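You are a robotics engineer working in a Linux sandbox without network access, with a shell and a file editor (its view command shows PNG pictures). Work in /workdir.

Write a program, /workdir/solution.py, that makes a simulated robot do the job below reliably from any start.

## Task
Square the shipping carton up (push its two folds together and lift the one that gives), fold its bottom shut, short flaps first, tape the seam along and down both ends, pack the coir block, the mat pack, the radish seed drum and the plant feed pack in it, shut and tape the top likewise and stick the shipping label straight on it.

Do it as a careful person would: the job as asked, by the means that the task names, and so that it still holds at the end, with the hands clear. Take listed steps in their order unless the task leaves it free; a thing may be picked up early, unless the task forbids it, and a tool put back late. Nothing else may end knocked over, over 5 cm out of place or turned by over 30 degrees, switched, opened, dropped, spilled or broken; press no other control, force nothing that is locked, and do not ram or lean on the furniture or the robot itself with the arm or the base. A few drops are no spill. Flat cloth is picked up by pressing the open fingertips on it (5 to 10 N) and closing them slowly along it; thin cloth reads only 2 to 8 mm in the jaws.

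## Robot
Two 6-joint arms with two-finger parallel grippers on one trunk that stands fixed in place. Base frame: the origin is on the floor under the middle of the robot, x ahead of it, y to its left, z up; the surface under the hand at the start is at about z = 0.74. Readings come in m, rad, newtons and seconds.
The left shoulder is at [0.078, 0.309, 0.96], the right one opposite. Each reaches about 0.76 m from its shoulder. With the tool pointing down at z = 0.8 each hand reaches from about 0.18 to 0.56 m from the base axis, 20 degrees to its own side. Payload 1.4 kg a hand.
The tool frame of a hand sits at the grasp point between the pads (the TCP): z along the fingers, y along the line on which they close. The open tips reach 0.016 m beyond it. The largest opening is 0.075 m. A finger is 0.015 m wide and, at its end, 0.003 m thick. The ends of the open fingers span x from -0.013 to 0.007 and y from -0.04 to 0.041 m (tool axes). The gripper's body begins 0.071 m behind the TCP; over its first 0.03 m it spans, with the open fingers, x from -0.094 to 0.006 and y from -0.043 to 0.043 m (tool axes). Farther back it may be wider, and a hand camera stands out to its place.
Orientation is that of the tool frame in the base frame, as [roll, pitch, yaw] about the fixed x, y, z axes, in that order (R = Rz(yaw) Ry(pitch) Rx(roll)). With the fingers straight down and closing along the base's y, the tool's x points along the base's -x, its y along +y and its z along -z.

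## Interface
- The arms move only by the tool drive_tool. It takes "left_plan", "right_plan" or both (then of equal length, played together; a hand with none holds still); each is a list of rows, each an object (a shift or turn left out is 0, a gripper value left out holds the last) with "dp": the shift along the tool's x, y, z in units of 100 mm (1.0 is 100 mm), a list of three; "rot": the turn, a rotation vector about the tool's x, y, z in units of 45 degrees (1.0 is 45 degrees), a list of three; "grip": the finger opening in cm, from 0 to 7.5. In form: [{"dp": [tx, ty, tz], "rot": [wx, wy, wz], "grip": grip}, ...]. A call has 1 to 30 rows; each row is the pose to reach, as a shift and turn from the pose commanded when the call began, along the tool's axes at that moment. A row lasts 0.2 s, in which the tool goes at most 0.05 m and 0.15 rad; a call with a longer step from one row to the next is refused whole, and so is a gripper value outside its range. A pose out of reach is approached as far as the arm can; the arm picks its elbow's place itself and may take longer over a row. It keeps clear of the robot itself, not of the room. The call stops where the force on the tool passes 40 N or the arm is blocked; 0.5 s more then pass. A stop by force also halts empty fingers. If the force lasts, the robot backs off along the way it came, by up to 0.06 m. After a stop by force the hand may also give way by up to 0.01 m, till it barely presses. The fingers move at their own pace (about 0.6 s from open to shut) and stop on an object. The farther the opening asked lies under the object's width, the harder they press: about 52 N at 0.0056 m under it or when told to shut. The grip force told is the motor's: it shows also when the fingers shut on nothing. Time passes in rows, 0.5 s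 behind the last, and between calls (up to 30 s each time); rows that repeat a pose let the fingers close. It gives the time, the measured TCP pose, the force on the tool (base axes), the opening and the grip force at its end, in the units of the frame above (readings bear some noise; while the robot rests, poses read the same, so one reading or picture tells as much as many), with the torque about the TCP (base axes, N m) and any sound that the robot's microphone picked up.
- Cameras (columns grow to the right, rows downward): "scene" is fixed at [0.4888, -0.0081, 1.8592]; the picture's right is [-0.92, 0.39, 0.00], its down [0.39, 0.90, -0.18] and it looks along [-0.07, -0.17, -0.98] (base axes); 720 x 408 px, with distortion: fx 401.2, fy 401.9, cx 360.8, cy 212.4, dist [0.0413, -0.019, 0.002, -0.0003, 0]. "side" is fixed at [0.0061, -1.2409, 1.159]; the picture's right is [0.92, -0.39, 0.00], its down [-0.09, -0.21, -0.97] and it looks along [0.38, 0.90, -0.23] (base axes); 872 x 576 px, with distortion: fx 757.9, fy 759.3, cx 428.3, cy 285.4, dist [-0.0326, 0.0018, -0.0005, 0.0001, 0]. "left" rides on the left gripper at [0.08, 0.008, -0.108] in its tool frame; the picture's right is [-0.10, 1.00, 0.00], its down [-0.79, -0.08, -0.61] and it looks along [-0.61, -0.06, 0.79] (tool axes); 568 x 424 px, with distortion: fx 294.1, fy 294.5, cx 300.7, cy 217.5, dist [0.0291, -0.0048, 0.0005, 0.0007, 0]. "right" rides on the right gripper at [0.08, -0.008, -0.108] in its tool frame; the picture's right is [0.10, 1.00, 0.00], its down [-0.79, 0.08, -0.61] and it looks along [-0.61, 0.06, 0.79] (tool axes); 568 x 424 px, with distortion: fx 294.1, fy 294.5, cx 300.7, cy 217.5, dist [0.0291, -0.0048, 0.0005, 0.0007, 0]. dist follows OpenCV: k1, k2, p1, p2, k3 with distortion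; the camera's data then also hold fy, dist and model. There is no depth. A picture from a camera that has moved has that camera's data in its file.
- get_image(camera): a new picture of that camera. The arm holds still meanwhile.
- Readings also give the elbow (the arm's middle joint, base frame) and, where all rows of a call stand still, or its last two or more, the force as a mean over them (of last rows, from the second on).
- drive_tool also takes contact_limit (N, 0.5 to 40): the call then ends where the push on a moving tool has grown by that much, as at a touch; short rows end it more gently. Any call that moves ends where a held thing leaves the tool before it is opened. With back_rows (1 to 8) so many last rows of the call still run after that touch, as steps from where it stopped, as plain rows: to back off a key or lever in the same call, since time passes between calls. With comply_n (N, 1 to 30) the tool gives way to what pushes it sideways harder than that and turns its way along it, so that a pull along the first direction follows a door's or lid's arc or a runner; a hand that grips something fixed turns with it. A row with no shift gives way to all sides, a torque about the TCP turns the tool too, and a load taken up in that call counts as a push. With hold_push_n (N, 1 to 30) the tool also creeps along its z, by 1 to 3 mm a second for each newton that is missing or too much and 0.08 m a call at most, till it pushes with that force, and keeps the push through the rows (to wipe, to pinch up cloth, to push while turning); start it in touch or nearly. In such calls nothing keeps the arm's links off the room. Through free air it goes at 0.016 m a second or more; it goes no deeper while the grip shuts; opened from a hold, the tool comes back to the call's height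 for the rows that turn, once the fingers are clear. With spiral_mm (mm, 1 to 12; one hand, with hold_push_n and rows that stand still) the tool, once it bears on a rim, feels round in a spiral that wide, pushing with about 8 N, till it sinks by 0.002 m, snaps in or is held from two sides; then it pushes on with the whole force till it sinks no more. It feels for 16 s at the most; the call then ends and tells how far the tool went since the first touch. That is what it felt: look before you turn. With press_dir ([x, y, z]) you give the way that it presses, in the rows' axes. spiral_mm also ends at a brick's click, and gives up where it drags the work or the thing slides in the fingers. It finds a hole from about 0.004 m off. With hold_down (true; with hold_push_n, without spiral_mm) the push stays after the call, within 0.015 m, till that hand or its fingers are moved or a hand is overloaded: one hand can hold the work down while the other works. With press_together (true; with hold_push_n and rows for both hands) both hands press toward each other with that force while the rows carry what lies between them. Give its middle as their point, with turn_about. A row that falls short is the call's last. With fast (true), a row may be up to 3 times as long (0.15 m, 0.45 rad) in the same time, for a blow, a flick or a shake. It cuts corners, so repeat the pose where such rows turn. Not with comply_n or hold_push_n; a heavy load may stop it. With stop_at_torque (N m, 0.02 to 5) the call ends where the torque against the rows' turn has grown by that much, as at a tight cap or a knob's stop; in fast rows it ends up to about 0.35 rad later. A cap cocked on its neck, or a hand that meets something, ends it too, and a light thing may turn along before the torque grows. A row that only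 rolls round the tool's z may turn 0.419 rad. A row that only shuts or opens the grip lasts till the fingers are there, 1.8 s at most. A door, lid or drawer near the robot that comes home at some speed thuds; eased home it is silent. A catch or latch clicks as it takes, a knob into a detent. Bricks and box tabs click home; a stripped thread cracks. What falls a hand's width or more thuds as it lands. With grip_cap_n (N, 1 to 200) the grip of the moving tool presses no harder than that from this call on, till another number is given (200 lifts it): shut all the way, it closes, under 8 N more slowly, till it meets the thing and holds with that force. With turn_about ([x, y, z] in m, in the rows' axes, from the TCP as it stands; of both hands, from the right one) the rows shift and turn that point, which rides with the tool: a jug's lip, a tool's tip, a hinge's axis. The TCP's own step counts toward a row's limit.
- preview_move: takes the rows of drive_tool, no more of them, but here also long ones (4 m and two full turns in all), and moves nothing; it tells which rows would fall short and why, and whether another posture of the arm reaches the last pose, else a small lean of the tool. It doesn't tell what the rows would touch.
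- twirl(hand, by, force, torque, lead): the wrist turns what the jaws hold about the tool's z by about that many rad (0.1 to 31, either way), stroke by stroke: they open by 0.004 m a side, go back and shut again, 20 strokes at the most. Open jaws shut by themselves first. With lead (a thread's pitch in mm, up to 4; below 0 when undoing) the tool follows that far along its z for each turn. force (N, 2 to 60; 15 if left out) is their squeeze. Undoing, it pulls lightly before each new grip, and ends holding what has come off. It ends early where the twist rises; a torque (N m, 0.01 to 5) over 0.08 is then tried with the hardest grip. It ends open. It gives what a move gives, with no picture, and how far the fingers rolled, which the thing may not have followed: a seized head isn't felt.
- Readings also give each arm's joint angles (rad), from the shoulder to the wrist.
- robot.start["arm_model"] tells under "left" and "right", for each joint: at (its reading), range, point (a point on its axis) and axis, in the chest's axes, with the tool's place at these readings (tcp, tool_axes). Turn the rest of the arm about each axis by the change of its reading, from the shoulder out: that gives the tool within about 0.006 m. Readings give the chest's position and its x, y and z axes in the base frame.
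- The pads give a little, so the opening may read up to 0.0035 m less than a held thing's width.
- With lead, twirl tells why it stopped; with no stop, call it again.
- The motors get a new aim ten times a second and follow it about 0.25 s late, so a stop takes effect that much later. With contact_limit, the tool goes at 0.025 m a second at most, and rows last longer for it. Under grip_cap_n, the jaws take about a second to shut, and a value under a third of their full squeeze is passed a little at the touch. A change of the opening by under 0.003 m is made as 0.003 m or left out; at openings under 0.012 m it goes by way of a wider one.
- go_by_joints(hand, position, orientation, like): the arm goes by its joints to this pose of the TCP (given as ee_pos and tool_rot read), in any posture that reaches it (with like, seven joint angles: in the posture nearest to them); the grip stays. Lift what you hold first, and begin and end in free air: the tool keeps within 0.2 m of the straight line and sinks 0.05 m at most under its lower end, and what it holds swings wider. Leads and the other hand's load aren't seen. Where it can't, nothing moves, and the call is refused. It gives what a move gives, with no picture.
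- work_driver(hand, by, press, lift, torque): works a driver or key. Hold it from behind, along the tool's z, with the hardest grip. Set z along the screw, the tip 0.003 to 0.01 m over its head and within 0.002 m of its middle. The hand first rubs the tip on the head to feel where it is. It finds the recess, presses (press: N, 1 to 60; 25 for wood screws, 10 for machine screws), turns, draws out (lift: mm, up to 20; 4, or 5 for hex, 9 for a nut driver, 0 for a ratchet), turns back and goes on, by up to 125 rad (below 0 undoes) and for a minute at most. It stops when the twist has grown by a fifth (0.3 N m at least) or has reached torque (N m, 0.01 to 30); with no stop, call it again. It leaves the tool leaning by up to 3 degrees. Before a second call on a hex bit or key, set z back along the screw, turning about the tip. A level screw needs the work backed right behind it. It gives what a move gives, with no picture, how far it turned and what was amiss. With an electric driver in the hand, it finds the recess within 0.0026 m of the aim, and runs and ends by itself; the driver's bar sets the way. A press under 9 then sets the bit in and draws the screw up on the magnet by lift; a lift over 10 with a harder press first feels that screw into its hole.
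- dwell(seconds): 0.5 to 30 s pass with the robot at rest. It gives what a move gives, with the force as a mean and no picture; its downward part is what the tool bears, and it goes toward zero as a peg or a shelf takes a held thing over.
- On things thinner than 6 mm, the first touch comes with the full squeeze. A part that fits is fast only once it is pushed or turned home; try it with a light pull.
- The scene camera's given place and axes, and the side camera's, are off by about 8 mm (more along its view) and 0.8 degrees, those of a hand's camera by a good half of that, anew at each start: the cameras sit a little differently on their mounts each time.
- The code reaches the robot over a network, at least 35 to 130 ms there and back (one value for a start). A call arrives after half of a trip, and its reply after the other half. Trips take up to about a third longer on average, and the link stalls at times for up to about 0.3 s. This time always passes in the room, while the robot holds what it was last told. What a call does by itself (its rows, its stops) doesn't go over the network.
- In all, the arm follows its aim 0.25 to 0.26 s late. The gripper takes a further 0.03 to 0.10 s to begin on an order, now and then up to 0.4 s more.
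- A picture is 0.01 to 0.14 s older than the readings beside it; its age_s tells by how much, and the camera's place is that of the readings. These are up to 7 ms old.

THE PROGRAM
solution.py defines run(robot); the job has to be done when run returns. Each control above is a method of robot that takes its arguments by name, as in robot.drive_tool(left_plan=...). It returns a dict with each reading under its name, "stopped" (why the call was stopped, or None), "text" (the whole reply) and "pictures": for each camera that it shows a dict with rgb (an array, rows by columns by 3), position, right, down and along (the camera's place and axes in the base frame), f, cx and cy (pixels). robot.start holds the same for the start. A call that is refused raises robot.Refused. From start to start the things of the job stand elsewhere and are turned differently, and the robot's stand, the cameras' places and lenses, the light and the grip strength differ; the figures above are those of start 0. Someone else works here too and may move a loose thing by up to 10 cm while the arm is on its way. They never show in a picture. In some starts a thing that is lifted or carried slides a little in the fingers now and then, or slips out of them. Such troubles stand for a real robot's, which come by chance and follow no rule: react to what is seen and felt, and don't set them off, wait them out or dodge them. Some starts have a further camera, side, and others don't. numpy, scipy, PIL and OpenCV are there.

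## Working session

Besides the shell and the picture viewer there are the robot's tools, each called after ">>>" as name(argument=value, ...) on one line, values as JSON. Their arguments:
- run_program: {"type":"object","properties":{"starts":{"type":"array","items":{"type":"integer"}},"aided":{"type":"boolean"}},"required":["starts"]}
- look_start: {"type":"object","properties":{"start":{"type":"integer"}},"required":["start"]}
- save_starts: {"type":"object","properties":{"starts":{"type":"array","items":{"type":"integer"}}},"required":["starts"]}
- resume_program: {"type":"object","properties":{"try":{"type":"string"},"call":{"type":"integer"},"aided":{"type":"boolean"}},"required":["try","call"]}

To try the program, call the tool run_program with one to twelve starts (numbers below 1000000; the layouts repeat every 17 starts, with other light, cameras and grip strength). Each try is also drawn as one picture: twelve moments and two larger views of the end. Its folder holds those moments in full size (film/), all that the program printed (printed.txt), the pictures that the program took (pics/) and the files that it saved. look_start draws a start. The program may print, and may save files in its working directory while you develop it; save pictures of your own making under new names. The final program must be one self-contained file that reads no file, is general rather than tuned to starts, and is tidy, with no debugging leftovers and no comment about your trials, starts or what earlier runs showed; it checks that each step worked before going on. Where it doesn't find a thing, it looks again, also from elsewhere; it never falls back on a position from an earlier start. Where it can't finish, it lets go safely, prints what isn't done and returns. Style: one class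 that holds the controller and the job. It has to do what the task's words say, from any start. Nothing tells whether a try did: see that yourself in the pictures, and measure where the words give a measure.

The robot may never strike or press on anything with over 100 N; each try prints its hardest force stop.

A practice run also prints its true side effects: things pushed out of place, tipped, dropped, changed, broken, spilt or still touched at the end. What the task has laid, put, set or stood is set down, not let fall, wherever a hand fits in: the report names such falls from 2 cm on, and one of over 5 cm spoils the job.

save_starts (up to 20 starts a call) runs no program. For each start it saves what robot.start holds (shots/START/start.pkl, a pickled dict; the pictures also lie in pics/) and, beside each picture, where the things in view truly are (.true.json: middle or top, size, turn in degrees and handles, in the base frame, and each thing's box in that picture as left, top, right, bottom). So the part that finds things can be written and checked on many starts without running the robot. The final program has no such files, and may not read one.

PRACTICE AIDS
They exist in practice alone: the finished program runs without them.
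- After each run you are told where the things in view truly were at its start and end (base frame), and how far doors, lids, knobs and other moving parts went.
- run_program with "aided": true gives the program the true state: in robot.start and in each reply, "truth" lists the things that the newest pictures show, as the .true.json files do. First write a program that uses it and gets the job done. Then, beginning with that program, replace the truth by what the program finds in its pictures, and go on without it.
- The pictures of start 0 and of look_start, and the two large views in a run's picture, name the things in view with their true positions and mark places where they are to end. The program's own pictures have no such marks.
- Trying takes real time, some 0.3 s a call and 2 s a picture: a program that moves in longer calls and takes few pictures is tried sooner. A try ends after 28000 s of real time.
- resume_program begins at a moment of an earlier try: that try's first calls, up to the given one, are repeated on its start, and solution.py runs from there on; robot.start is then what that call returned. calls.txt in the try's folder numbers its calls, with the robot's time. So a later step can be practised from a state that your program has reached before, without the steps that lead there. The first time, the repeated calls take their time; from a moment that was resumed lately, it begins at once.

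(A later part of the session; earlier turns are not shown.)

```bash
cd /workdir && CROP=250,80,680,460 W=330 C=4 N=8 ./show | uniq
```

```text
   rate right #15 cost 0.1 gap 0.039 room 0.31
 121 212s R 414,-170,902 e-2,1,-4 r1 F-1,0,3 g71
      box b:0,0,0,0 t:0,0,1,0 w85 [0.344, -0.012, 0.87] y-90 t90
 122 214s R 417,-141,904 e-2,1,-2 r0 F6,-5,-4 g71
      box b:0,0,0,0 t:0,0,1,0 w85 [0.345, -0.009, 0.87] y-90 t90
   rate left #1796 cost 0.3 gap 0.017 room 0.24
 123 220s L 422,123,977 e-1,-1,-1 r0 F-9,4,-4 g0
      box b:0,0,0,0 t:0,0,1,0 w85 [0.345, -0.008, 0.87] y-90 t90
 124 222s L 418,76,970 e0,15,2 r3 F-4,8,1 g0
      box b:28,0,-1,0 t:0,0,1,0 w82 [0.342, -0.009, 0.87] y-88 t90
 125 224s L 413,83,934 e-3,42,1 r9 F6,7,14 g0
      box b:37,0,-8,0 t:0,0,1,0 w74 [0.332, -0.012, 0.87] y-80 t90
 126 226s L 419,89,925 e3,37,31 r7 F2,1,19 g0
      box b:38,0,-9,0 t:0,0,1,0 w74 [0.332, -0.012, 0.87] y-80 t90
 128 229s L 420,79,996 e0,0,-1 r0 F-10,4,-6 g0
      box b:18,0,-3,0 t:0,0,0,0 w72 [0.364, -0.035, 0.87] y-64 t90
 129 230s R 415,-171,904 e-1,1,-2 r1 F-6,6,2 g71
   carton [0.44, -0.023, 0.87] yaw -63.7 up [-0.0, -1.0, -0.001] moved [0.019, -0.005, 0.0] fit 11 0.0005
   rate left #16 cost 0.0 gap 0.019 room 0.37
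 132 235s L 386,121,902 e0,1,0 r0 F7,1,-1 g71
 133 236s L 387,91,898 e-4,1,-4 r1 F-1,2,4 g71
   rate right #418 cost 0.8 gap 0.013 room 0.33
 134 243s R 487,-155,974 e-2,0,-4 r1 F-2,-1,-5 g0
 135 246s R 490,-103,969 e10,-11,2 r3 F4,-6,6 g0
      box b:18,21,-4,-6 t:0,0,0,0 w68 [0.374, -0.031, 0.871] y-58 t90
 136 247s R 496,-98,943 e20,-25,11 r6 F5,-7,12 g0
      box b:16,27,-6,-12 t:0,0,0,0 w61 [0.382, -0.021, 0.87] y-52 t90
 137 249s R 503,-103,927 e25,-19,33 r8 F0,0,18 g0
      box b:16,30,-6,-14 t:0,0,0,0 w60 [0.386, -0.019, 0.87] y-51 t90
 139 252s R 481,-111,993 e-2,0,-3 r1 F-12,-3,-6 g0
      box b:15,13,-3,-2 t:0,0,0,0 w69 [0.383, -0.035, 0.87] y-53 t90
 140 253s L 385,121,902 e-1,0,0 r0 F0,-3,-5 g71
   carton [0.457, -0.013, 0.87] yaw -53.5 up [-0.002, -1.0, -0.001] moved [0.017, 0.01, 0.0] fit 11 0.0005
   carton [0.457, -0.013, 0.87] yaw -53.5 up [-0.002, -1.0, -0.001] moved [0.0, 0.0, 0.0] fit 11 0.0005
== short 144
   rate left #18 cost 0.5 gap 0.134 room 0.39
   rate left #5 cost 0.8 gap 0.192 room 0.28
 145 259s R 117,-580,1032 e-1,0,1 r1 F2,-4,4 g0
      box b:15,13,-3,-2 t:0,0,0,1 w69 [0.383, -0.035, 0.87] y-53 t90
 146 262s L 380,-38,1030 e-3,-3,-3 r1 F-7,8,-6 g40
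 147 264s L 382,-34,979 e-2,1,-5 r1 F7,-7,4 g40
 148 265s L 385,-36,982 e1,-2,-1 r1 F7,-6,4 g3
      box b:15,13,-2,-2 t:0,0,0,1 w72 [0.387, -0.038, 0.875] y-53 t91
 149 268s L 380,-55,980 e0,3,-1 r1 F6,-9,5 g3
      box b:15,13,-1,-2 t:0,0,0,1 w75 [0.387, -0.056, 0.873] y-20 t90
 150 269s L 380,-57,980 e0,1,-1 r0 F5,-7,3 g40
      box b:15,13,-1,-2 t:0,0,0,1 w75 [0.389, -0.058, 0.87] y-20 t90
 151 270s L 381,-60,1025 e1,-1,-1 r0 F-7,9,-6 g40
   carton [0.432, 0.006, 0.87] yaw -20.1 up [-0.001, -1.0, -0.0] moved [0.002, 0.006, 0.001] fit 11 0.0006
== t2 153
   rate left #1 cost 0.9 gap 0.022 room 0.20
 154 275s L 489,109,913 e-1,1,-2 r0 F-3,0,2 g69
 155 277s L 479,80,909 e0,1,-6 r1 F13,0,2 g69
      box b:15,13,-1,-2 t:0,0,0,1 w75 [0.388, -0.059, 0.87] y-20 t90
 156 282s R 395,-103,971 e-2,1,-4 r1 F-7,-3,-2 g0
      box b:15,13,-1,-2 t:0,0,0,1 w75 [0.388, -0.06, 0.87] y-20 t90
 157 284s R 412,-56,963 e-3,1,-8 r1 F-7,-5,-2 g0
      box b:15,12,-5,-4 t:0,0,0,0 w60 [0.362, -0.04, 0.909] y-20 t110
 158 286s R 414,-36,944 e-8,3,-12 r2 F-7,-6,1 g0
      box b:10,9,-6,-5 t:0,0,0,4 w43 [0.353, -0.008, 0.891] y-20 t103
 159 287s R 407,-43,905 e-17,-13,-28 r7 F0,-4,5 g0
      box b:5,7,-2,-4 t:0,0,0,1 w37 [0.359, 0.01, 0.87] y-21 t90
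 161 289s L 491,110,916 e1,2,1 r0 F-14,1,-1 g69 R 382,-66,859 e-42,-37,-74 r17 F2,-1,2 g0
      box b:7,8,-2,-2 t:0,0,0,1 w56 [0.37, 0.003, 0.87] y-30 t90
 162 293s L 450,95,989 e-2,-1,-3 r1 F0,1,3 g42
      box b:8,8,-2,-2 t:0,-1,0,1 w57 [0.371, 0.002, 0.87] y-30 t90
 163 295s L 438,46,982 e4,1,-5 r1 F-4,6,-1 g39
      box b:6,5,-4,-3 t:0,-1,0,1 w31 [0.36, -0.01, 0.87] y-11 t90
 164 297s L 417,23,953 e-8,1,-14 r3 F-5,6,-1 g39
      box b:4,4,-3,-2 t:0,-1,0,1 w22 [0.354, -0.01, 0.871] y-11 t90
 165 298s L 412,23,932 e-8,14,-4 r4 F-3,7,6 g39
      box b:5,4,-3,-2 t:0,-1,0,1 w21 [0.353, -0.009, 0.87] y-12 t90
 167 300s L 409,30,928 e0,0,0 r0 F-2,5,17 g39 R 387,-63,860 e0,0,0 r0 F0,-2,-5 g0
    ! left hand out of reach, approached as far as the arm can : row 4 (row 4: the arm would meet the other arm; short by 0.013 m and 0.052 rad)
    ! right hand out of reach, approached as far as the arm can : row 4 (row 4: the arm would meet the other arm; short by 0.011 m and 0.035 rad)
      box b:5,3,-4,-2 t:0,-1,0,1 w20 [0.353, -0.005, 0.871] y-11 t91
EXC Trouble('a move was cut short: left hand out of reach, approached as far as the arm can') ['run:1067', 'job:1081', 'steps:1057', '<lambda>:1082', 'fold_long_flaps:921', 'move:467', 'play:987', 'play:489', 'send:984', 'send:507']
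real 117 cpu 3
```

View /workdir/v/a.png

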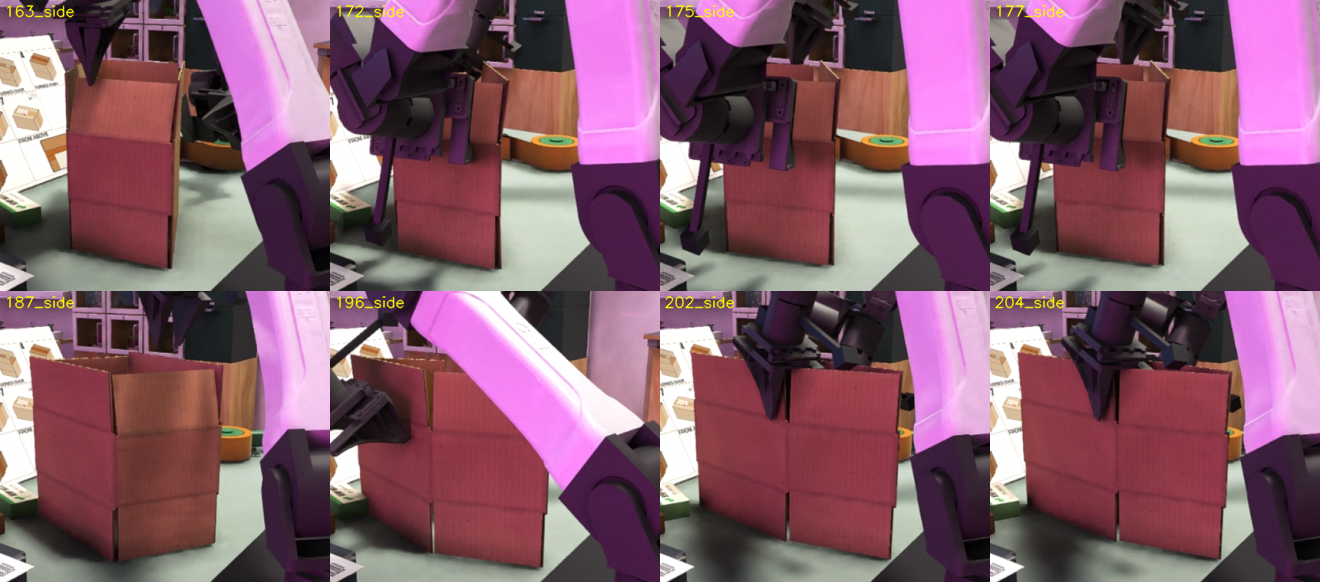

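```bash
cd /workdir
python3 - <<'E'
s=open('src/60_carton.py').read()
i=s.index('    def brace(')
s=s[:i]+'''    def flap_holds(self, hand, wall, steps):
        """Rated ways to hold an upright flap by its edge, the first step of each being above it."""
        carton, end = self.with_flap(wall, 0), self.lid().end
        flap = placed([carton_plates(carton)[wall, end]], carton.p, carton.R)[0]
        slant, flip, along = grid(range(-50, 51, 10), (0, 180), np.linspace(-0.05, 0.05, 5))
        R = np.repeat((flap.axes @ rot(Z, slant) @ rot(X, 90 * end) @ rot(Z, flip))[:, None], steps, 1)
        p = flap.centre + along[:, None, None] * flap.axes[:, 0] + (FLAP / 2 - 0.015 + 0.045 * np.eye(steps)[:, :1]) * Z
        return self.rate(hand, p, R, 0.04, (slant / 60) ** 2 + (along / 0.07) ** 2, ignore=("carton", "arm"))

    def hold_flap(self, hand, hold):
        self.travel(**{hand: hold.ways[0]._replace(grip=0.04)})
        self.move(0.06, **{hand: hold.ways[1]})
        self.set_grip(hand, 0)

    def drop_hold(self, hand):
        self.set_grip(hand, 0.04)
        self.shift(hand, 0.045 * Z)

    def fold_short_flaps(self, deepest):
        """Folds each short flap well past level, since the card springs back by half.

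        The other hand holds that long flap against which the push squares the carton rather than flattens it.
        """
        angles = np.linspace(0, deepest, 7)
        for hand, side in SIDE.items():
            wall = self.wall_toward(side * Y)
            arc = np.array([self.on_flap(wall, angle, 0.055, 0.025 * (angle == 0)) for angle in angles])
            R = leaning(*grid(range(0, 360, 20), range(5, 66, 10), range(0, 360, 20)))
            cost, R = 3 - 3 * R[:, :, 2] @ arc[3, 1], np.repeat(R[:, None], len(arc), 1)
            runs = {hand: self.rate(hand, arc[:, 0] - R @ TIP, R, 0.0, cost, ignore=("carton", "arm"),
                                    extra=[solid(self.with_flap(wall, angle)) for angle in angles]),
                    OTHER[hand]: self.flap_holds(OTHER[hand], self.wall_toward(side * X), len(arc))}
            best = vars(self.pair(**runs))
            R = best[hand].ways[0].R
            self.travel(**{hand: by_tip(arc[0, 0], R, 0.0)})
            self.hold_flap(OTHER[hand], best[OTHER[hand]])
            for angle, (point, push) in zip(angles[1:], arc[1:]):
                self.move(0.05, **{hand: [by_tip(point, R, push=(2 + angle / 35) * push)]})
            self.pic('side')
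            self.move(0.08, **{hand: [by_tip(arc[4, 0], R), by_tip(arc[1, 0] + 0.02 * Z, R)]})
            self.drop_hold(OTHER[hand])
            self.things["carton"] = changed(self.with_flap(wall, deepest / 2), angle=88)
            assert self.find_carton().flaps[wall, self.lid().end] > 45

    def fold_long_flaps(self):
        """The right hand folds one long flap and stays astride its crease; the left folds the other and comes down on both."""
        lid, angles = self.lid(), np.linspace(0, 90, 7)
        near, far = self.wall_toward(-lid.R[:, 1]), self.wall_toward(lid.R[:, 1])

        def right(angle, force=0.0, off=0.0):
            point, push = self.on_flap(near, angle, 0.052, off)
            R = lid.R @ rot(X, 26) @ leaning(0, 12, 0)
            return by_tip(point + 0.03 * lid.R[:, 0] - 0.03 * R[:, 1], R, 0.06, force * push)

        def left(angle, force=0.0, off=0.0):
            point, push = self.on_flap(far, angle, 0.055, off)
            R, grip = lid.R @ rot(X, -max(0, min(30, 90 - angle))) @ leaning(0, 25, 0), 0.04 * (angle > 50)
            return by_tip(point - 0.035 * lid.R[:, 0] - grip / 2 * R[:, 1], R, grip, force * push)

        self.travel(right=right(0, off=0.025))
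        self.hold_flap("left", self.flap_holds("left", far, 2)[0])
        for angle in angles[1:]:
            self.move(0.05, right=[right(angle, 2 + angle / 10)])
        self.pic('side')
        self.things["carton"] = self.with_flap(near, 90)
        self.drop_hold("left")
        self.travel(left=left(0, off=0.025))
        for angle in angles[1:]:
            self.move(0.05, left=[left(angle, 2 + angle / 10)])
            log(ball_gap(self.balls('left'), self.balls('right')))
        self.pic('side')
        self.move(0.06, left=left(90, 22), right=[right(90), right(80, off=0.06)])
        self.things["carton"] = self.with_flap(far, 90)
'''
open('src/60_carton.py','w').write(s)
E
./mk 5 st.py j3.py;  grep -v box /tmp/dry/log.txt | cut -c1-120 | grep -v "^ 1"
```

```text
    ('short',lambda:(s.fold_short_flaps(135),F())),('t2',lambda:(s.carry_carton(-1,WORK_SPOT,WORK_YAW),F())),('long',lambda:(s.fold_long_flaps(),F())),('gun',gun))
                     ~~~~~~~~~~~~~~~~~~^^^^^
  File "/workdir/solution.py", line 901, in fold_short_flaps
    best = vars(self.pair(**runs))
                ~~~~~~~~~^^^^^^^^
TypeError: Dev.pair() got an unexpected keyword argument 'left'
   rate left #1796 cost 1.4 gap 0.017 room 0.23
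   rate right #109 cost 1.4 gap 0.182 room 0.24
real 0 cpu 1
```

```bash
cd /workdir && sed -i 's/def pair(s, a, b):/def pair(s, left, right):/; s/Packer.pair(a, b)/Packer.pair(left, right)/' dev.py; ./mk 5 st.py j3.py;  grep -v box /tmp/dry/log.txt | cut -c1-120 | grep -v "^ 1"
```

```text
dry ok 5 59 113.3 real 2 cpu 2
   rate left #1796 cost 1.4 gap 0.017 room 0.23
   rate right #109 cost 1.4 gap 0.182 room 0.24
   pair cost 2.8 gap 0.046 0.017/0.23 0.182/0.24
   rate right #400 cost 1.1 gap 0.019 room 0.24
   rate left #82 cost 0.2 gap 0.161 room 0.37
   pair cost 3.3 gap 0.036 0.172/0.71 0.016/0.27
== short 148
   rate left #20 cost 1.0 gap 0.131 room 0.63
   rate left #3 cost 1.8 gap 0.176 room 0.20
   rate right #22 cost 2.0 gap 0.132 room 0.21
== t2 155
   rate left #27 cost 0.2 gap 0.195 room 0.49
0.102
0.09
0.079
0.047
0.033
0.008
== long 177
== gun 184
real 2 cpu 2
```

```bash
cd /workdir && sed -i 's/@ leaning(0, 25, 0), 0.04/@ leaning(0, 38, 0), 0.04/; s/point - 0.035 \* lid.R\[:, 0\]/point + (0.02 - angle \/ 1500) * lid.R[:, 0]/' src/60_carton.py; ./mk 5 st.py j3.py;  grep -v box /tmp/dry/log.txt | cut -c1-120 | grep -v "^ " | tr '\n' ' '
```

```text
dry ok 5 59 113.5 real 2 cpu 2
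== short 148 == t2 155 0.091 0.077 0.067 0.035 0.039 0.026 == long 177 == gun 184 real 2 cpu 2 
```

>>> resume_program(try="runs/032_start5", call=120, aided=true)

```text
start 5: the program ran to its end; ended at 235 s after 18 calls; force stops 0; side effects: none; picture: runs/034_start5/film.png
truly, at the start (base frame, m): shipping carton middle [0.406, 0.003, 0.746], turned -92.0 degrees; coir block middle [0.597, 0.152, 0.76], turned 82.0 degrees; shipping carton inside top [0.361, 0.005, 0.822], turned -92.0 degrees; mat pack middle [0.628, 0.032, 0.758], turned -19.0 degrees; radish seed drum middle [0.606, -0.323, 0.766], turned 131.0 degrees; plant feed pack middle [0.614, -0.239, 0.765], turned -28.0 degrees; shipping label middle [0.417, 0.313, 0.819], turned -92.0 degrees; green tape gun middle [0.447, -0.461, 0.773], turned 2.0 degrees; shipping carton left bottom flap middle [0.322, 0.037, 0.752], turned to 0.0 degrees (shut 90.0, open 0.0); shipping carton front bottom flap middle [0.317, 0.007, 0.746], turned to 0.0 degrees (shut 90.0, open 0.0); shipping carton left wall middle [0.407, 0.033, 0.752], turned to 2.0 degrees (shut 90.0, open 0.0); label feeder middle [0.443, 0.312, 0.781], turned -92.0 degrees; shipping carton left top flap middle [0.492, 0.03, 0.752], turned to 0.0 degrees (shut 90.0, open 0.0); shipping carton back bottom flap middle [0.311, -0.143, 0.755], turned to 0.0 degrees (shut 90.0, open 0.0); shipping carton front top flap middle [0.494, 0.0, 0.746], turned to 0.0 degrees (shut 90.0, open 0.0); shipping carton back wall middle [0.4, -0.147, 0.755], turned to 178.0 degrees (shut 90.0, open 0.0)
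truly, at the end (base frame, m): shipping carton middle [0.327, -0.046, 0.87], turned -88.0 degrees; coir block middle [0.597, 0.152, 0.76], turned 82.0 degrees; shipping carton inside top [0.404, -0.044, 0.915], turned -88.0 degrees; mat pack middle [0.628, 0.032, 0.758], turned -19.0 degrees; radish seed drum middle [0.606, -0.323, 0.766], turned 131.0 degrees; shipping label middle [0.417, 0.313, 0.819], turned -92.0 degrees; shipping carton left bottom flap middle [0.402, 0.06, 0.954], turned to 16.9 degrees (shut 90.0, open 0.0); shipping carton back bottom flap middle [0.48, -0.025, 0.959], turned to -0.8 degrees (shut 90.0, open 0.0); shipping carton right bottom flap middle [0.406, -0.142, 0.955], turned to 1.3 degrees (shut 90.0, open 0.0); shipping carton left wall middle [0.401, 0.071, 0.87], turned to 96.4 degrees (shut 90.0, open 0.0); shipping carton front bottom flap middle [0.327, -0.046, 0.959], turned to 0.2 degrees (shut 90.0, open 0.0); shipping carton back wall middle [0.48, -0.025, 0.87], turned to 83.6 degrees (shut 90.0, open 0.0); shipping carton right wall middle [0.407, -0.142, 0.87], turned to 96.4 degrees (shut 90.0, open 0.0); shipping carton left top flap middle [0.401, 0.071, 0.786], turned to -0.0 degrees (shut 90.0, open 0.0); shipping carton back top flap middle [0.48, -0.025, 0.782], turned to -1.2 degrees (shut 90.0, open 0.0); shipping carton right top flap middle [0.406, -0.142, 0.786], turned to -0.0 degrees (shut 90.0, open 0.0)
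truly, parts that move: shipping carton left bottom flap turns from 90 (shut) to 0 (open) degrees: 0 at the start, 0 to 36.6 on the way, 16.9 at the end; shipping carton front bottom flap turns from 90 (shut) to 0 (open) degrees: 0 at the start, 0 to 0.2 on the way, 0.2 at the end; shipping carton left wall turns from 90 (shut) to 0 (open) degrees: 2 at the start, 2 to 97.6 on the way, 96.4 at the end; shipping carton left top flap turns from 90 (shut) to 0 (open) degrees: 0 at the start, 0 to 0 on the way, -0 at the end; shipping carton back bottom flap turns from 90 (shut) to 0 (open) degrees: 0 at the start, -1.7 to 1.8 on the way, -0.8 at the end; shipping carton front top flap turns from 90 (shut) to 0 (open) degrees: 0 at the start, 0 to 1.8 on the way, 1.5 at the end; shipping carton back wall turns from 90 (shut) to 0 (open) degrees: 178 at the start, 82.4 to 178 on the way, 83.6 at the end; shipping carton right bottom flap turns from 90 (shut) to 0 (open) degrees: -0 at the start, -0 to 8.7 on the way, 1.3 at the end
```

```bash
cd /workdir && CROP=250,80,680,460 W=330 C=4 N=8 ./show | uniq | grep -v "rate\|pair"
```

```text
 121 211s L 421,123,980 e-2,-1,-2 r0 F-9,4,-5 g0
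      box b:0,0,0,0 t:0,0,1,0 w85 [0.344, -0.012, 0.87] y-90 t90
 122 218s R 496,-73,1025 e-1,1,-2 r1 F2,0,3 g40
 123 219s R 496,-65,1016 e-1,9,33 r7 F6,-1,11 g40
      box b:0,8,0,0 t:0,0,1,1 w85 [0.346, -0.012, 0.87] y-90 t90
 124 220s R 498,-65,1017 e1,10,35 r8 F7,-1,13 g0
      box b:0,7,0,1 t:0,0,1,2 w81 [0.342, -0.01, 0.871] y-87 t90
 125 222s L 419,84,979 e0,6,-1 r1 F-8,10,-4 g0
      box b:10,8,0,1 t:0,0,1,3 w93 [0.344, -0.04, 0.871] y-87 t90
 126 224s L 421,66,973 e4,7,3 r2 F-7,11,1 g0
      box b:24,8,0,0 t:0,0,1,3 w93 [0.344, -0.041, 0.87] y-87 t90
 127 225s L 411,66,953 e-5,21,0 r5 F1,7,8 g0
      box b:30,8,0,0 t:0,0,1,2 w94 [0.343, -0.043, 0.87] y-87 t90
 128 227s L 404,74,933 e-12,35,0 r8 F3,5,13 g0
      box b:35,8,0,-1 t:0,0,1,1 w95 [0.342, -0.046, 0.87] y-87 t90
 129 228s L 404,77,927 e-12,36,16 r7 F4,1,15 g0
      box b:36,8,0,-1 t:0,0,1,1 w95 [0.342, -0.046, 0.87] y-87 t90
 130 229s L 408,81,925 e-9,30,33 r5 F0,-1,19 g0
      box b:34,8,0,-1 t:0,0,1,1 w95 [0.342, -0.046, 0.87] y-87 t90
      box b:34,8,0,-1 t:0,0,1,1 w95 [0.343, -0.046, 0.87] y-87 t90
 132 232s L 420,78,999 e1,0,0 r0 F-10,4,-6 g0
      box b:16,8,0,-1 t:0,0,1,2 w97 [0.346, -0.051, 0.872] y-87 t90
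 133 233s R 505,-67,1020 e8,7,38 r9 F2,0,10 g40
      box b:16,6,0,-1 t:0,0,1,-4 w97 [0.329, -0.049, 0.87] y-88 t90
 134 235s R 497,-75,1030 e0,-1,2 r2 F-6,0,-4 g40
      box b:16,1,0,0 t:0,0,1,-1 w96 [0.327, -0.046, 0.87] y-88 t90
   carton [0.403, -0.036, 0.87] yaw -88.6 up [-0.001, -1.0, 0.001] moved [-0.017, -0.018, 0.0] fit 12 0.0006
EXC AssertionError() ['run:1086', 'job:1100', 'steps:1076', '<lambda>:1101', 'fold_short_flaps:911']
real 37 cpu 1
```

View /workdir/v/a.png

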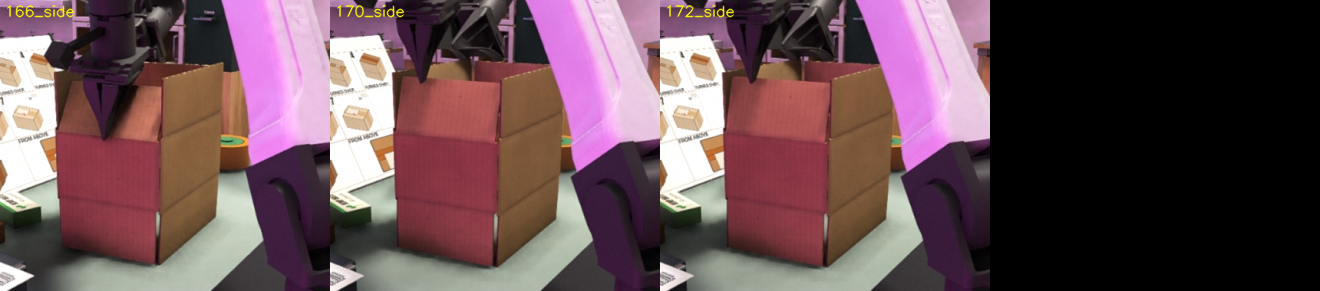

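```bash
cd /workdir
python3 - <<'E'
s=open('src/60_carton.py').read()
i=s.index('    def flap_holds(')
s=s[:i]+'''    def hold_flap(self, hand, wall):
        """Takes an upright flap by its edge."""
        carton, end = self.with_flap(wall, 0), self.lid().end
        plates = dict(zip(carton_plates(carton), solid(carton)))
        flap = plates.pop((wall, end))
        slant, flip = grid(range(-50, 51, 10), (0, 180))
        R = np.repeat((flap.axes @ rot(Z, slant) @ rot(X, 90 * end) @ rot(Z, flip))[:, None], 2, 1)
        p = flap.centre + (FLAP / 2 + vec([0.03], [-0.012])) * Z
        above, hold = self.rate(hand, p, R, 0.04, (slant / 60) ** 2, ignore=("carton",), extra=[plates.values()] * 2)[0].ways
        self.travel(**{hand: above._replace(grip=0.04)})
        self.move(0.06, **{hand: hold})
        self.set_grip(hand, 0)

    def drop_hold(self, hand):
        self.set_grip(hand, 0.04)
        self.shift(hand, 0.045 * Z)

    def brace(self, hand, wall):
        """Sets the open fingertips against a wall, just under its crease, so that the carton cannot slide that way."""
        carton = self.things["carton"]
        point, inward = self.on_flap(wall, 0, -0.014, 0.001)
        tilt, flip = (a[:, None] for a in grid(range(35, 81, 5), (0, 180)))
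        R = leaning(heading(inward), tilt, heading(inward) + flip)
        way = self.rate(hand, point - R @ TIP, R, 0.07, 1 - sin(tilt[:, 0]), ignore=("carton", "arm"),
                        extra=[solid(carton)], ample=0.015)[0].ways[0]
        clear = Way(way.p - 0.03 * inward, way.R, 0.07)
        self.travel(**{hand: clear})
        self.move(0.05, **{hand: way})
        return clear

    def fold_flap(self, hand, wall, deepest, force, way_at):
        """Leads a fingertip round a crease, pushing as hard as the card needs; the other hand takes the reaction."""
        holder, angle = OTHER[hand], 0
        hinge, inward = self.on_flap(wall, 0, 0, -0.006)
        rest = self.aim(holder)
        start = self.pose(holder).p
        for _ in range(14):
            target = min(angle + (25 if angle else 15), deepest)
            push = force * self.on_flap(wall, (angle + 2 * target) / 3, 0)[1] - cos(target) * Z
            way, tip = way_at(target)
            slid = inward * ((self.pose(holder).p - start) @ inward)
            self.move(0.05, **{hand: way._replace(p=way.p + slid / 2, push=push),
                               holder: rest._replace(push=rest.push - 0.8 * (push @ inward) * inward)})
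            now, slid = self.pose(hand), inward * ((self.pose(holder).p - start) @ inward)
            arm = now.p + now.R @ way.R.T @ (tip - way.p) - hinge - slid
            angle = max(1, np.arctan2(arm @ inward, arm[2]) / DEG + 6)
            log('   fold', round(target), round(angle), norm(arm), force)
            force = np.clip(force + np.clip((target - angle) / 10, -1, 1.5), 2, 16)
            if angle > deepest - 5:
                self.pic('side')
                return force
        raise Trouble("a flap does not fold")

    def fold_short_flaps(self, deepest):
        """Folds each short flap well past level, since the card springs back by half."""
        angles = np.linspace(0, deepest, 7)
        for hand, side in SIDE.items():
            wall, opposite = self.wall_toward(side * Y), self.wall_toward(-side * Y)
            arc = np.array([self.on_flap(wall, angle, 0.058, 0.025 * (angle == 0)) for angle in angles])
            R = leaning(*grid(range(0, 360, 20), range(5, 66, 10), range(0, 360, 20)))
            cost, R = 6 - 6 * R[:, :, 2] @ arc[2, 1], np.repeat(R[:, None], len(arc), 1)
            R = self.rate(hand, arc[:, 0] - R @ TIP, R, 0.0, cost, ignore=("carton", "arm"), ample=0.02,
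                          extra=[solid(self.with_flap(wall, angle)) for angle in angles])[0].ways[0].R

            def way_at(angle):
                tip = self.on_flap(wall, angle, 0.058)[0]
                return by_tip(tip, R), tip

            if hand == "left":
                self.hold_flap("right", opposite)
            else:
                clear = self.brace("left", opposite)
            self.travel(**{hand: by_tip(arc[0, 0], R, 0.0)})
            self.fold_flap(hand, wall, deepest, 4, way_at)
            if hand == "left": self.robot.dwell(seconds=15)
            self.move(0.08, **{hand: [by_tip(arc[4, 0], R), by_tip(arc[1, 0] + 0.02 * Z, R)], OTHER[hand]: self.aim(OTHER[hand])._replace(push=ZERO)})
            if hand == "left":
                self.drop_hold("right")
            else:
                self.move(left=clear)
            self.things["carton"] = changed(self.with_flap(wall, deepest / 2), angle=88)
            assert self.find_carton().flaps[wall, self.lid().end] > 45

    def fold_long_flaps(self):
        """The right hand folds one long flap and stays astride its crease; the left folds the other and comes down on both."""
        lid = self.lid()
        near, far = self.wall_toward(-lid.R[:, 1]), self.wall_toward(lid.R[:, 1])

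        def right(angle, off=0.0):
            tip = self.on_flap(near, angle, 0.054, off)[0] + angle / 3000 * lid.R[:, 0]
            R = lid.R @ rot(X, 26) @ leaning(0, 12, 0)
            return by_tip(tip - 0.03 * R[:, 1], R, 0.06), tip

        def left(angle, off=0.0):
            tip = self.on_flap(far, angle, 0.056, off)[0] + (0.02 - angle / 1500) * lid.R[:, 0]
            R, grip = lid.R @ rot(X, -max(0, min(30, 90 - angle))) @ leaning(0, 38, 0), 0.04 * (angle > 50)
            return by_tip(tip - grip / 2 * R[:, 1], R, grip), tip

        self.hold_flap("left", far)
        self.travel(right=right(0, 0.025)[0])
        force = self.fold_flap("right", near, 90, 5, right)
        self.things["carton"] = self.with_flap(near, 90)
        self.drop_hold("left")
        self.travel(left=left(0, 0.025)[0])
        self.fold_flap("left", far, 90, 5, left)
        self.move(0.06, left=left(90)[0]._replace(push=-22 * Z), right=[right(90)[0], right(80, 0.06)[0]])
        self.things["carton"] = self.with_flap(far, 90)
'''
open('src/60_carton.py','w').write(s)
d=open('dev.py').read()
d=d.replace("    def find_carton(s):","""    def fold_flap(s, hand, wall, deepest, force, way_at):
        if not s.robot.fake: return super().fold_flap(hand, wall, deepest, force, way_at)
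        s.move(**{hand: [way_at(a)[0] for a in np.linspace(0, deepest, 5)]}); return force
    def find_carton(s):""")
open('dev.py','w').write(d)
E
./mk 5 st.py j3.py;  grep -v box /tmp/dry/log.txt | cut -c1-120 | grep -v "^ 1"
```

```text
dry ok 5 37 84.5 real 2 cpu 2
   rate left #1796 cost 1.3 gap 0.017 room 0.21
   rate right #16 cost 0.2 gap 0.051 room 0.41
   rate right #400 cost 1.2 gap 0.019 room 0.22
   rate left #14 cost 0.1 gap 0.027 room 0.30
== short 135
   rate left #20 cost 1.0 gap 0.131 room 0.63
   rate left #3 cost 1.8 gap 0.176 room 0.20
   rate right #22 cost 2.0 gap 0.132 room 0.21
== t2 142
   rate left #5 cost 0.2 gap 0.063 room 0.49
== long 152
== gun 159
real 2 cpu 2
```

>>> resume_program(try="runs/032_start5", call=120, aided=true)

```text
start 5: the program ran to its end; ended at 236 s after 20 calls; force stops 0; side effects: order left bottom is still touched; order right bottom is still touched; order back bottom is still touched; picture: runs/035_start5/film.png
truly, at the start (base frame, m): shipping carton middle [0.406, 0.003, 0.746], turned -92.0 degrees; coir block middle [0.597, 0.152, 0.76], turned 82.0 degrees; shipping carton inside top [0.361, 0.005, 0.822], turned -92.0 degrees; mat pack middle [0.628, 0.032, 0.758], turned -19.0 degrees; radish seed drum middle [0.606, -0.323, 0.766], turned 131.0 degrees; plant feed pack middle [0.614, -0.239, 0.765], turned -28.0 degrees; shipping label middle [0.417, 0.313, 0.819], turned -92.0 degrees; green tape gun middle [0.447, -0.461, 0.773], turned 2.0 degrees; shipping carton left bottom flap middle [0.322, 0.037, 0.752], turned to 0.0 degrees (shut 90.0, open 0.0); shipping carton front bottom flap middle [0.317, 0.007, 0.746], turned to 0.0 degrees (shut 90.0, open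 0.0); shipping carton left wall middle [0.407, 0.033, 0.752], turned to 2.0 degrees (shut 90.0, open 0.0); label feeder middle [0.443, 0.312, 0.781], turned -92.0 degrees; shipping carton left top flap middle [0.492, 0.03, 0.752], turned to 0.0 degrees (shut 90.0, open 0.0); shipping carton back bottom flap middle [0.311, -0.143, 0.755], turned to 0.0 degrees (shut 90.0, open 0.0); shipping carton front top flap middle [0.494, 0.0, 0.746], turned to 0.0 degrees (shut 90.0, open 0.0); shipping carton back wall middle [0.4, -0.147, 0.755], turned to 178.0 degrees (shut 90.0, open 0.0)
truly, at the end (base frame, m): shipping carton middle [0.311, -0.02, 0.87], turned -72.0 degrees; coir block middle [0.597, 0.152, 0.76], turned 82.0 degrees; shipping carton inside top [0.384, 0.004, 0.915], turned -72.0 degrees; mat pack middle [0.628, 0.032, 0.758], turned -19.0 degrees; radish seed drum middle [0.606, -0.323, 0.766], turned 131.0 degrees; plant feed pack middle [0.614, -0.239, 0.765], turned -28.0 degrees; shipping label middle [0.417, 0.313, 0.819], turned -92.0 degrees; shipping carton right bottom flap middle [0.42, -0.129, 0.955], turned to 0.4 degrees (shut 90.0, open 0.0); shipping carton left bottom flap middle [0.353, 0.053, 0.949], turned to 34.0 degrees (shut 90.0, open 0.0); shipping carton left wall middle [0.355, 0.074, 0.87], turned to 65.4 degrees (shut 90.0, open 0.0); shipping carton back bottom flap middle [0.466, -0.034, 0.959], turned to -3.4 degrees (shut 90.0, open 0.0); shipping carton right wall middle [0.42, -0.129, 0.87], turned to 65.4 degrees (shut 90.0, open 0.0); shipping carton back wall middle [0.464, -0.035, 0.87], turned to 114.5 degrees (shut 90.0, open 0.0); shipping carton front bottom flap middle [0.303, -0.022, 0.958], turned to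 -13.9 degrees (shut 90.0, open 0.0); shipping carton left top flap middle [0.355, 0.074, 0.786], turned to -0.0 degrees (shut 90.0, open 0.0); shipping carton back top flap middle [0.464, -0.035, 0.782], turned to -0.3 degrees (shut 90.0, open 0.0)
truly, parts that move: shipping carton left bottom flap turns from 90 (shut) to 0 (open) degrees: 0 at the start, 0 to 34 on the way, 34 at the end; shipping carton front bottom flap turns from 90 (shut) to 0 (open) degrees: 0 at the start, -13.9 to 0.2 on the way, -13.9 at the end; shipping carton left wall turns from 90 (shut) to 0 (open) degrees: 2 at the start, 2 to 85.4 on the way, 65.4 at the end; shipping carton left top flap turns from 90 (shut) to 0 (open) degrees: 0 at the start, 0 to 0 on the way, -0 at the end; shipping carton back bottom flap turns from 90 (shut) to 0 (open) degrees: 0 at the start, -4.7 to 0 on the way, -3.4 at the end; shipping carton front top flap turns from 90 (shut) to 0 (open) degrees: 0 at the start, 0 to 1.4 on the way, 0.1 at the end; shipping carton back wall turns from 90 (shut) to 0 (open) degrees: 178 at the start, 94.6 to 178 on the way, 114.5 at the end; shipping carton right bottom flap turns from 90 (shut) to 0 (open) degrees: -0 at the start, -0.3 to 0.5 on the way, 0.4 at the end
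```

```bash
cd /workdir && CROP=250,80,680,460 W=330 C=4 N=8 ./show | uniq | grep -v "rate\|pair"
```

```text
 121 209s R 418,-124,1035 e-2,1,11 r2 F3,1,4 g40
      box b:0,0,0,0 t:0,0,1,0 w85 [0.344, -0.012, 0.87] y-90 t90
 122 211s R 420,-124,986 e-1,0,5 r1 F6,2,3 g40
 123 212s R 420,-125,986 e0,0,5 r1 F6,3,5 g3
      box b:0,0,0,0 t:0,0,0,0 w85 [0.345, -0.011, 0.87] y-90 t90
 124 217s L 422,123,983 e-2,-1,-1 r1 F-9,4,-5 g0
 125 219s L 415,83,981 e-5,-2,-4 r1 F-8,10,-4 g0 R 420,-124,986 e0,1,5 r1 F6,-1,4 g3
      box b:17,0,0,0 t:0,0,0,0 w85 [0.346, -0.012, 0.871] y-91 t90
   fold 15 19 0.056 4
 126 221s L 416,60,971 e-2,2,-2 r1 F-9,10,-3 g0 R 420,-125,986 e0,0,5 r1 F7,1,5 g3
      box b:24,0,-8,-1 t:0,0,0,0 w67 [0.315, -0.017, 0.87] y-73 t90
   fold 44 43 0.055 3.643
 127 222s L 412,59,957 e-4,17,3 r3 F3,4,12 g0 R 420,-126,986 e0,-1,4 r1 F6,0,4 g3
      box b:29,0,-11,-3 t:0,0,0,0 w65 [0.312, -0.018, 0.87] y-72 t90
   fold 68 55 0.045 3.66
 128 224s L 410,63,945 e-6,25,2 r5 F0,7,11 g0 R 420,-126,986 e0,-1,4 r1 F5,2,4 g3
      box b:32,0,-13,-4 t:0,0,0,0 w65 [0.312, -0.019, 0.87] y-72 t90
   fold 80 65 0.036 5.014
 129 225s L 409,65,939 e-6,30,6 r6 F5,4,17 g0 R 420,-127,986 e0,-2,4 r1 F4,1,4 g3
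      box b:33,0,-13,-3 t:0,0,0,0 w65 [0.311, -0.019, 0.87] y-72 t90
   fold 90 72 0.031 6.514
 130 226s L 411,65,939 e-5,31,13 r6 F5,3,17 g0 R 420,-127,985 e0,-2,4 r2 F6,2,5 g3
   fold 97 72 0.029 8.014
 131 227s L 411,65,938 e-5,31,12 r6 F1,7,15 g0 R 420,-127,985 e0,-2,4 r2 F6,2,4 g3
   fold 97 74 0.029 9.514
 132 228s L 411,65,938 e-4,31,13 r6 F3,3,18 g0 R 421,-127,985 e0,-2,4 r2 F6,2,4 g3
   fold 99 74 0.028 11.014
 133 230s L 411,65,937 e-4,31,13 r6 F2,6,17 g0 R 420,-127,986 e0,-2,4 r2 F4,2,2 g3
   fold 99 75 0.029 12.514
 134 231s L 412,65,937 e-4,31,14 r6 F5,2,21 g0 R 420,-127,985 e0,-2,4 r2 F6,2,5 g3
      box b:34,0,-13,-3 t:0,0,0,0 w65 [0.311, -0.019, 0.87] y-72 t90
   fold 100 75 0.028 14.014
 135 232s L 412,66,936 e-3,31,14 r6 F3,4,20 g0 R 420,-127,985 e0,-3,4 r2 F7,4,4 g3
      box b:34,0,-13,-3 t:0,0,0,0 w65 [0.311, -0.02, 0.87] y-72 t90
   fold 100 76 0.027 15.514
 136 233s L 412,66,936 e-4,31,15 r6 F1,4,20 g0 R 420,-127,986 e0,-3,4 r2 F6,2,3 g3
   fold 101 76 0.027 16.0
 137 234s L 412,66,936 e-3,31,15 r6 F2,3,21 g0 R 420,-127,985 e0,-3,4 r2 F6,2,4 g3
   fold 101 76 0.027 16.0
 138 236s L 412,66,936 e-3,31,15 r6 F2,4,22 g0 R 420,-127,986 e0,-3,4 r2 F5,2,3 g3
   fold 101 76 0.027 16.0
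EXC Trouble('a flap does not fold') ['run:1123', 'job:1137', 'steps:1113', '<lambda>:1138', 'fold_short_flaps:942', 'fold_flap:1096', 'fold_flap:920']
real 52 cpu 1
```

View /workdir/v/a.png

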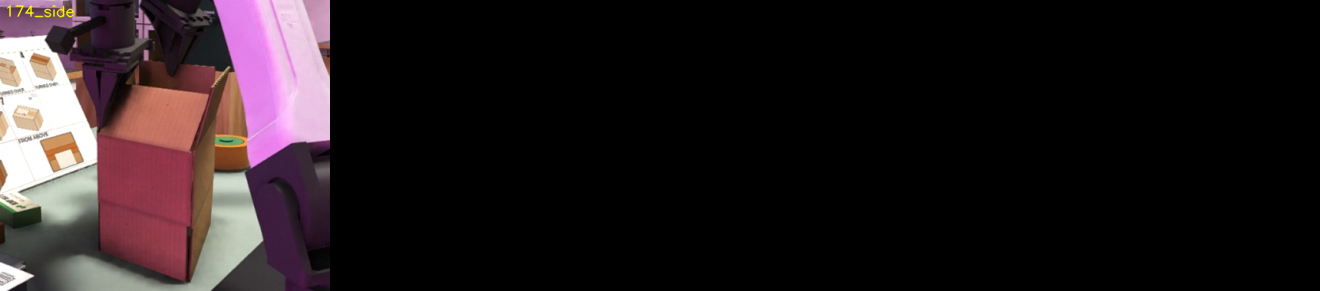

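```bash
cd /workdir && for r in 027 028; do sed -n '/^def job/,$p' runs/${r}_start5/solution.py | cut -c1-260; cut -c1-130 runs/${r}_start5/log.txt | uniq | head -32; done
```

```text
def job(s):
    c=s.things['carton']; u=c.R[:,0]; yaw=heading(u); R=leaning(0,0,0); p=c.p+.1*u+.01*Z
    def F(w):
        s.move(.03,right=w); s.reading=r=s.robot.dwell(seconds=1); log('      F',r['right_ft_force'])
    s.travel(right=by_tip(p+.04*Z,R,0.))
    F(by_tip(p+.04*Z-.04*u,R)); F(by_tip(p+.04*Z,R))
    for g in (0.,.05):
        s.move(.04,right=[by_tip(p,R,g),by_tip(p,R,g,-15*Z)])
        F(by_tip(p-.05*u,R,g,-15*Z)); F(by_tip(p+.02*u,R,g,-15*Z))
        s.move(.04,right=[by_tip(p+.02*u,R),by_tip(p+.02*Z,R)])
    s.travel(left=by_tip(c.p-.12*u+.04*Z,R,0.)); s.move(.04,left=[by_tip(c.p-.12*u+.008*Z,R),by_tip(c.p-.12*u+.008*Z,R,0.,-25*Z)])
    s.move(.04,right=[by_tip(p,R,0.),by_tip(p,R,0.,-15*Z)])
    F(by_tip(p-.05*u,R,0.,-15*Z)); F(by_tip(p+.02*u,R,0.,-15*Z))
 79 124s R 391,-171,810 e-7,1,-1 r1 F-8,-3,1 g0
      box b:0,0,0,0 t:0,0,0,0 w2 [0.406, 0.003, 0.746] y-92 t0
 80 126s R 395,-131,810 e-4,1,-1 r1 F-9,-5,0 g0
      F [-7.1, -3.9, 0.4]
 82 130s R 397,-172,808 e-1,0,-3 r0 F7,3,-2 g0
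      F [8.5, 2.6, -1.1]
 84 134s R 395,-173,768 e-2,-1,-3 r1 F0,0,19 g0
      box b:0,0,0,0 t:0,0,0,0 w2 [0.406, 0.003, 0.749] y-92 t2
 85 136s R 394,-166,768 e-5,-44,-3 r10 F-6,-11,17 g0
      F [-4.4, -10.7, 16.3]
 87 141s R 396,-175,768 e-1,17,-3 r3 F4,6,13 g0
      F [5.0, 6.9, 12.2]
 89 145s R 394,-171,787 e-4,0,-4 r1 F0,-1,-4 g0
      box b:0,0,0,0 t:0,0,0,0 w2 [0.406, -0.001, 0.746] y-92 t0
 90 147s R 395,-170,769 e-3,2,-2 r1 F6,0,21 g50
      box b:0,0,0,0 t:0,0,0,0 w2 [0.406, -0.001, 0.749] y-92 t2
 91 149s R 395,-161,773 e-5,-40,2 r8 F-5,-12,20 g49
      box b:0,0,0,0 t:0,0,0,0 w2 [0.406, 0.002, 0.749] y-92 t2
      F [-4.8, -11.5, 19.3]
 93 154s R 396,-172,769 e-1,20,-2 r3 F4,8,12 g50
      box b:0,0,0,0 t:0,0,0,0 w2 [0.406, 0.003, 0.749] y-92 t2
      F [4.1, 7.6, 12.7]
 95 158s R 395,-172,790 e-3,0,-1 r1 F-1,-2,-4 g50
      box b:0,0,0,0 t:0,0,0,0 w2 [0.406, -0.001, 0.746] y-92 t0
 96 162s L 409,42,801 e4,-6,0 r2 F-7,6,2 g0
 97 165s L 395,50,758 e-10,2,-11 r2 F2,-1,26 g0
 98 167s R 394,-172,771 e-4,0,0 r1 F-1,-2,21 g0
 99 169s R 394,-166,771 e-6,-44,0 r9 F-5,-10,18 g0
      F [-5.4, -10.0, 18.8]
 101 174s R 396,-176,770 e-2,16,-1 r3 F4,7,13 g0
      F [4.3, 6.0, 13.1]
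real 53 cpu 0
def job(s):
    c=s.things['carton']; u=c.R[:,0]; yaw=heading(u); R=leaning(-60,30,0); p=c.p+.06*u+.01*Z
    s.travel(left=by_tip(c.p-.16*u+.04*Z,R,0.)); s.move(.04,left=[by_tip(c.p-.16*u+.008*Z,R),by_tip(c.p-.16*u+.008*Z,R,0.,-20*Z)])
    for way,tilt in ((0,0),(90,28),(0,28),(90,12)):
        R=leaning(way,tilt,0); log('----',way,tilt)
        s.travel(right=by_tip(p+.04*Z,R,0.))
        s.move(.04,right=[by_tip(p,R),by_tip(p,R,0.,-8*Z)])
        for d in (.04,.08): s.move(.04,right=by_tip(p+d*u,R,0.,-8*Z))
        s.move(.04,right=[by_tip(p+.08*u+.03*Z,R)])
 79 124s L 401,93,796 e-3,0,-3 r1 F1,1,3 g0
      box b:0,0,0,0 t:0,0,0,0 w2 [0.406, 0.003, 0.746] y-92 t0
 80 128s L 391,96,756 e-13,3,-11 r3 F1,0,20 g0
---- 0 0
 81 132s R 394,-129,810 e-6,3,-1 r1 F-9,-4,0 g0
      box b:0,0,0,0 t:0,0,0,0 w2 [0.405, 0.003, 0.746] y-92 t0
 82 134s R 396,-129,771 e-3,3,0 r1 F-1,-1,12 g0
 83 136s R 400,-145,771 e2,27,0 r6 F7,9,6 g0
 84 138s R 405,-183,771 e8,29,0 r7 F6,7,6 g0
 85 140s R 395,-214,799 e-2,-2,-2 r1 F0,1,-4 g0
---- 90 28
 86 142s R 396,-138,806 e-4,-1,-4 r1 F1,1,2 g0
 87 144s R 396,-137,769 e-3,0,0 r1 F1,-1,13 g0
 88 146s R 397,-163,769 e-1,14,0 r3 F6,5,2 g0
 89 148s R 396,-201,769 e-1,16,0 r4 F-1,5,5 g0
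 90 150s R 395,-217,798 e-1,0,-2 r0 F-1,1,-4 g0
---- 0 28
 91 153s R 389,-131,806 e-5,1,-3 r1 F1,0,2 g0
 92 156s R 389,-133,771 e-6,-2,2 r1 F-1,0,20 g0
 93 158s R 391,-144,772 e-2,28,3 r7 F2,8,4 g0
 94 160s R 392,-182,772 e1,30,3 r7 F4,7,3 g0
 95 162s R 389,-207,798 e-3,5,0 r2 F-1,1,-4 g0
---- 90 12
 96 164s R 398,-135,809 e-2,-1,-2 r1 F-8,-3,0 g0
 97 166s R 396,-137,770 e-3,-3,0 r1 F-1,0,12 g0
 98 168s R 398,-153,771 e0,22,0 r5 F6,6,4 g0
 99 170s R 401,-191,771 e5,23,0 r6 F7,6,4 g0
 100 172s R 394,-213,799 e-3,2,-2 r1 F0,0,-4 g0
real 55 cpu 1
```

```bash
cd /workdir && ./rs 021 cal; cat > j4.py <<'E'
def job(s):
    c=s.things['carton']; u,v=c.R[:,0],c.R[:,1]; R=leaning(0,0,0); p=c.p+.13*u+.01*Z
    s.travel(right=by_tip(p+.04*Z,R,0.06)); s.move(.04,right=[by_tip(p,R),by_tip(p,R,0.06,-15*Z)])
    for name,a,b in (('left wall',-.13,0),('left flap',-.13,-.085),('back flap',-.015,-.085)):
        log('----',name); p=c.p+a*u+b*v+.008*Z
        s.travel(left=by_tip(p+.04*Z,R,0.))
        s.move(.04,left=[by_tip(p,R),by_tip(p,R,0.,-10*Z)])
        s.move(.04,left=by_tip(p+.04*u,R,0.,-10*Z)); s.move(left=s.aim('left'),hold=15)
        s.move(.04,left=[by_tip(p+.04*u+.03*Z,R)])
E
./mk 5 st.py j4.py
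```

```text
/workdir/runs/021_start5 call 78
dry ok 5 17 44.1 real 0 cpu 1
```

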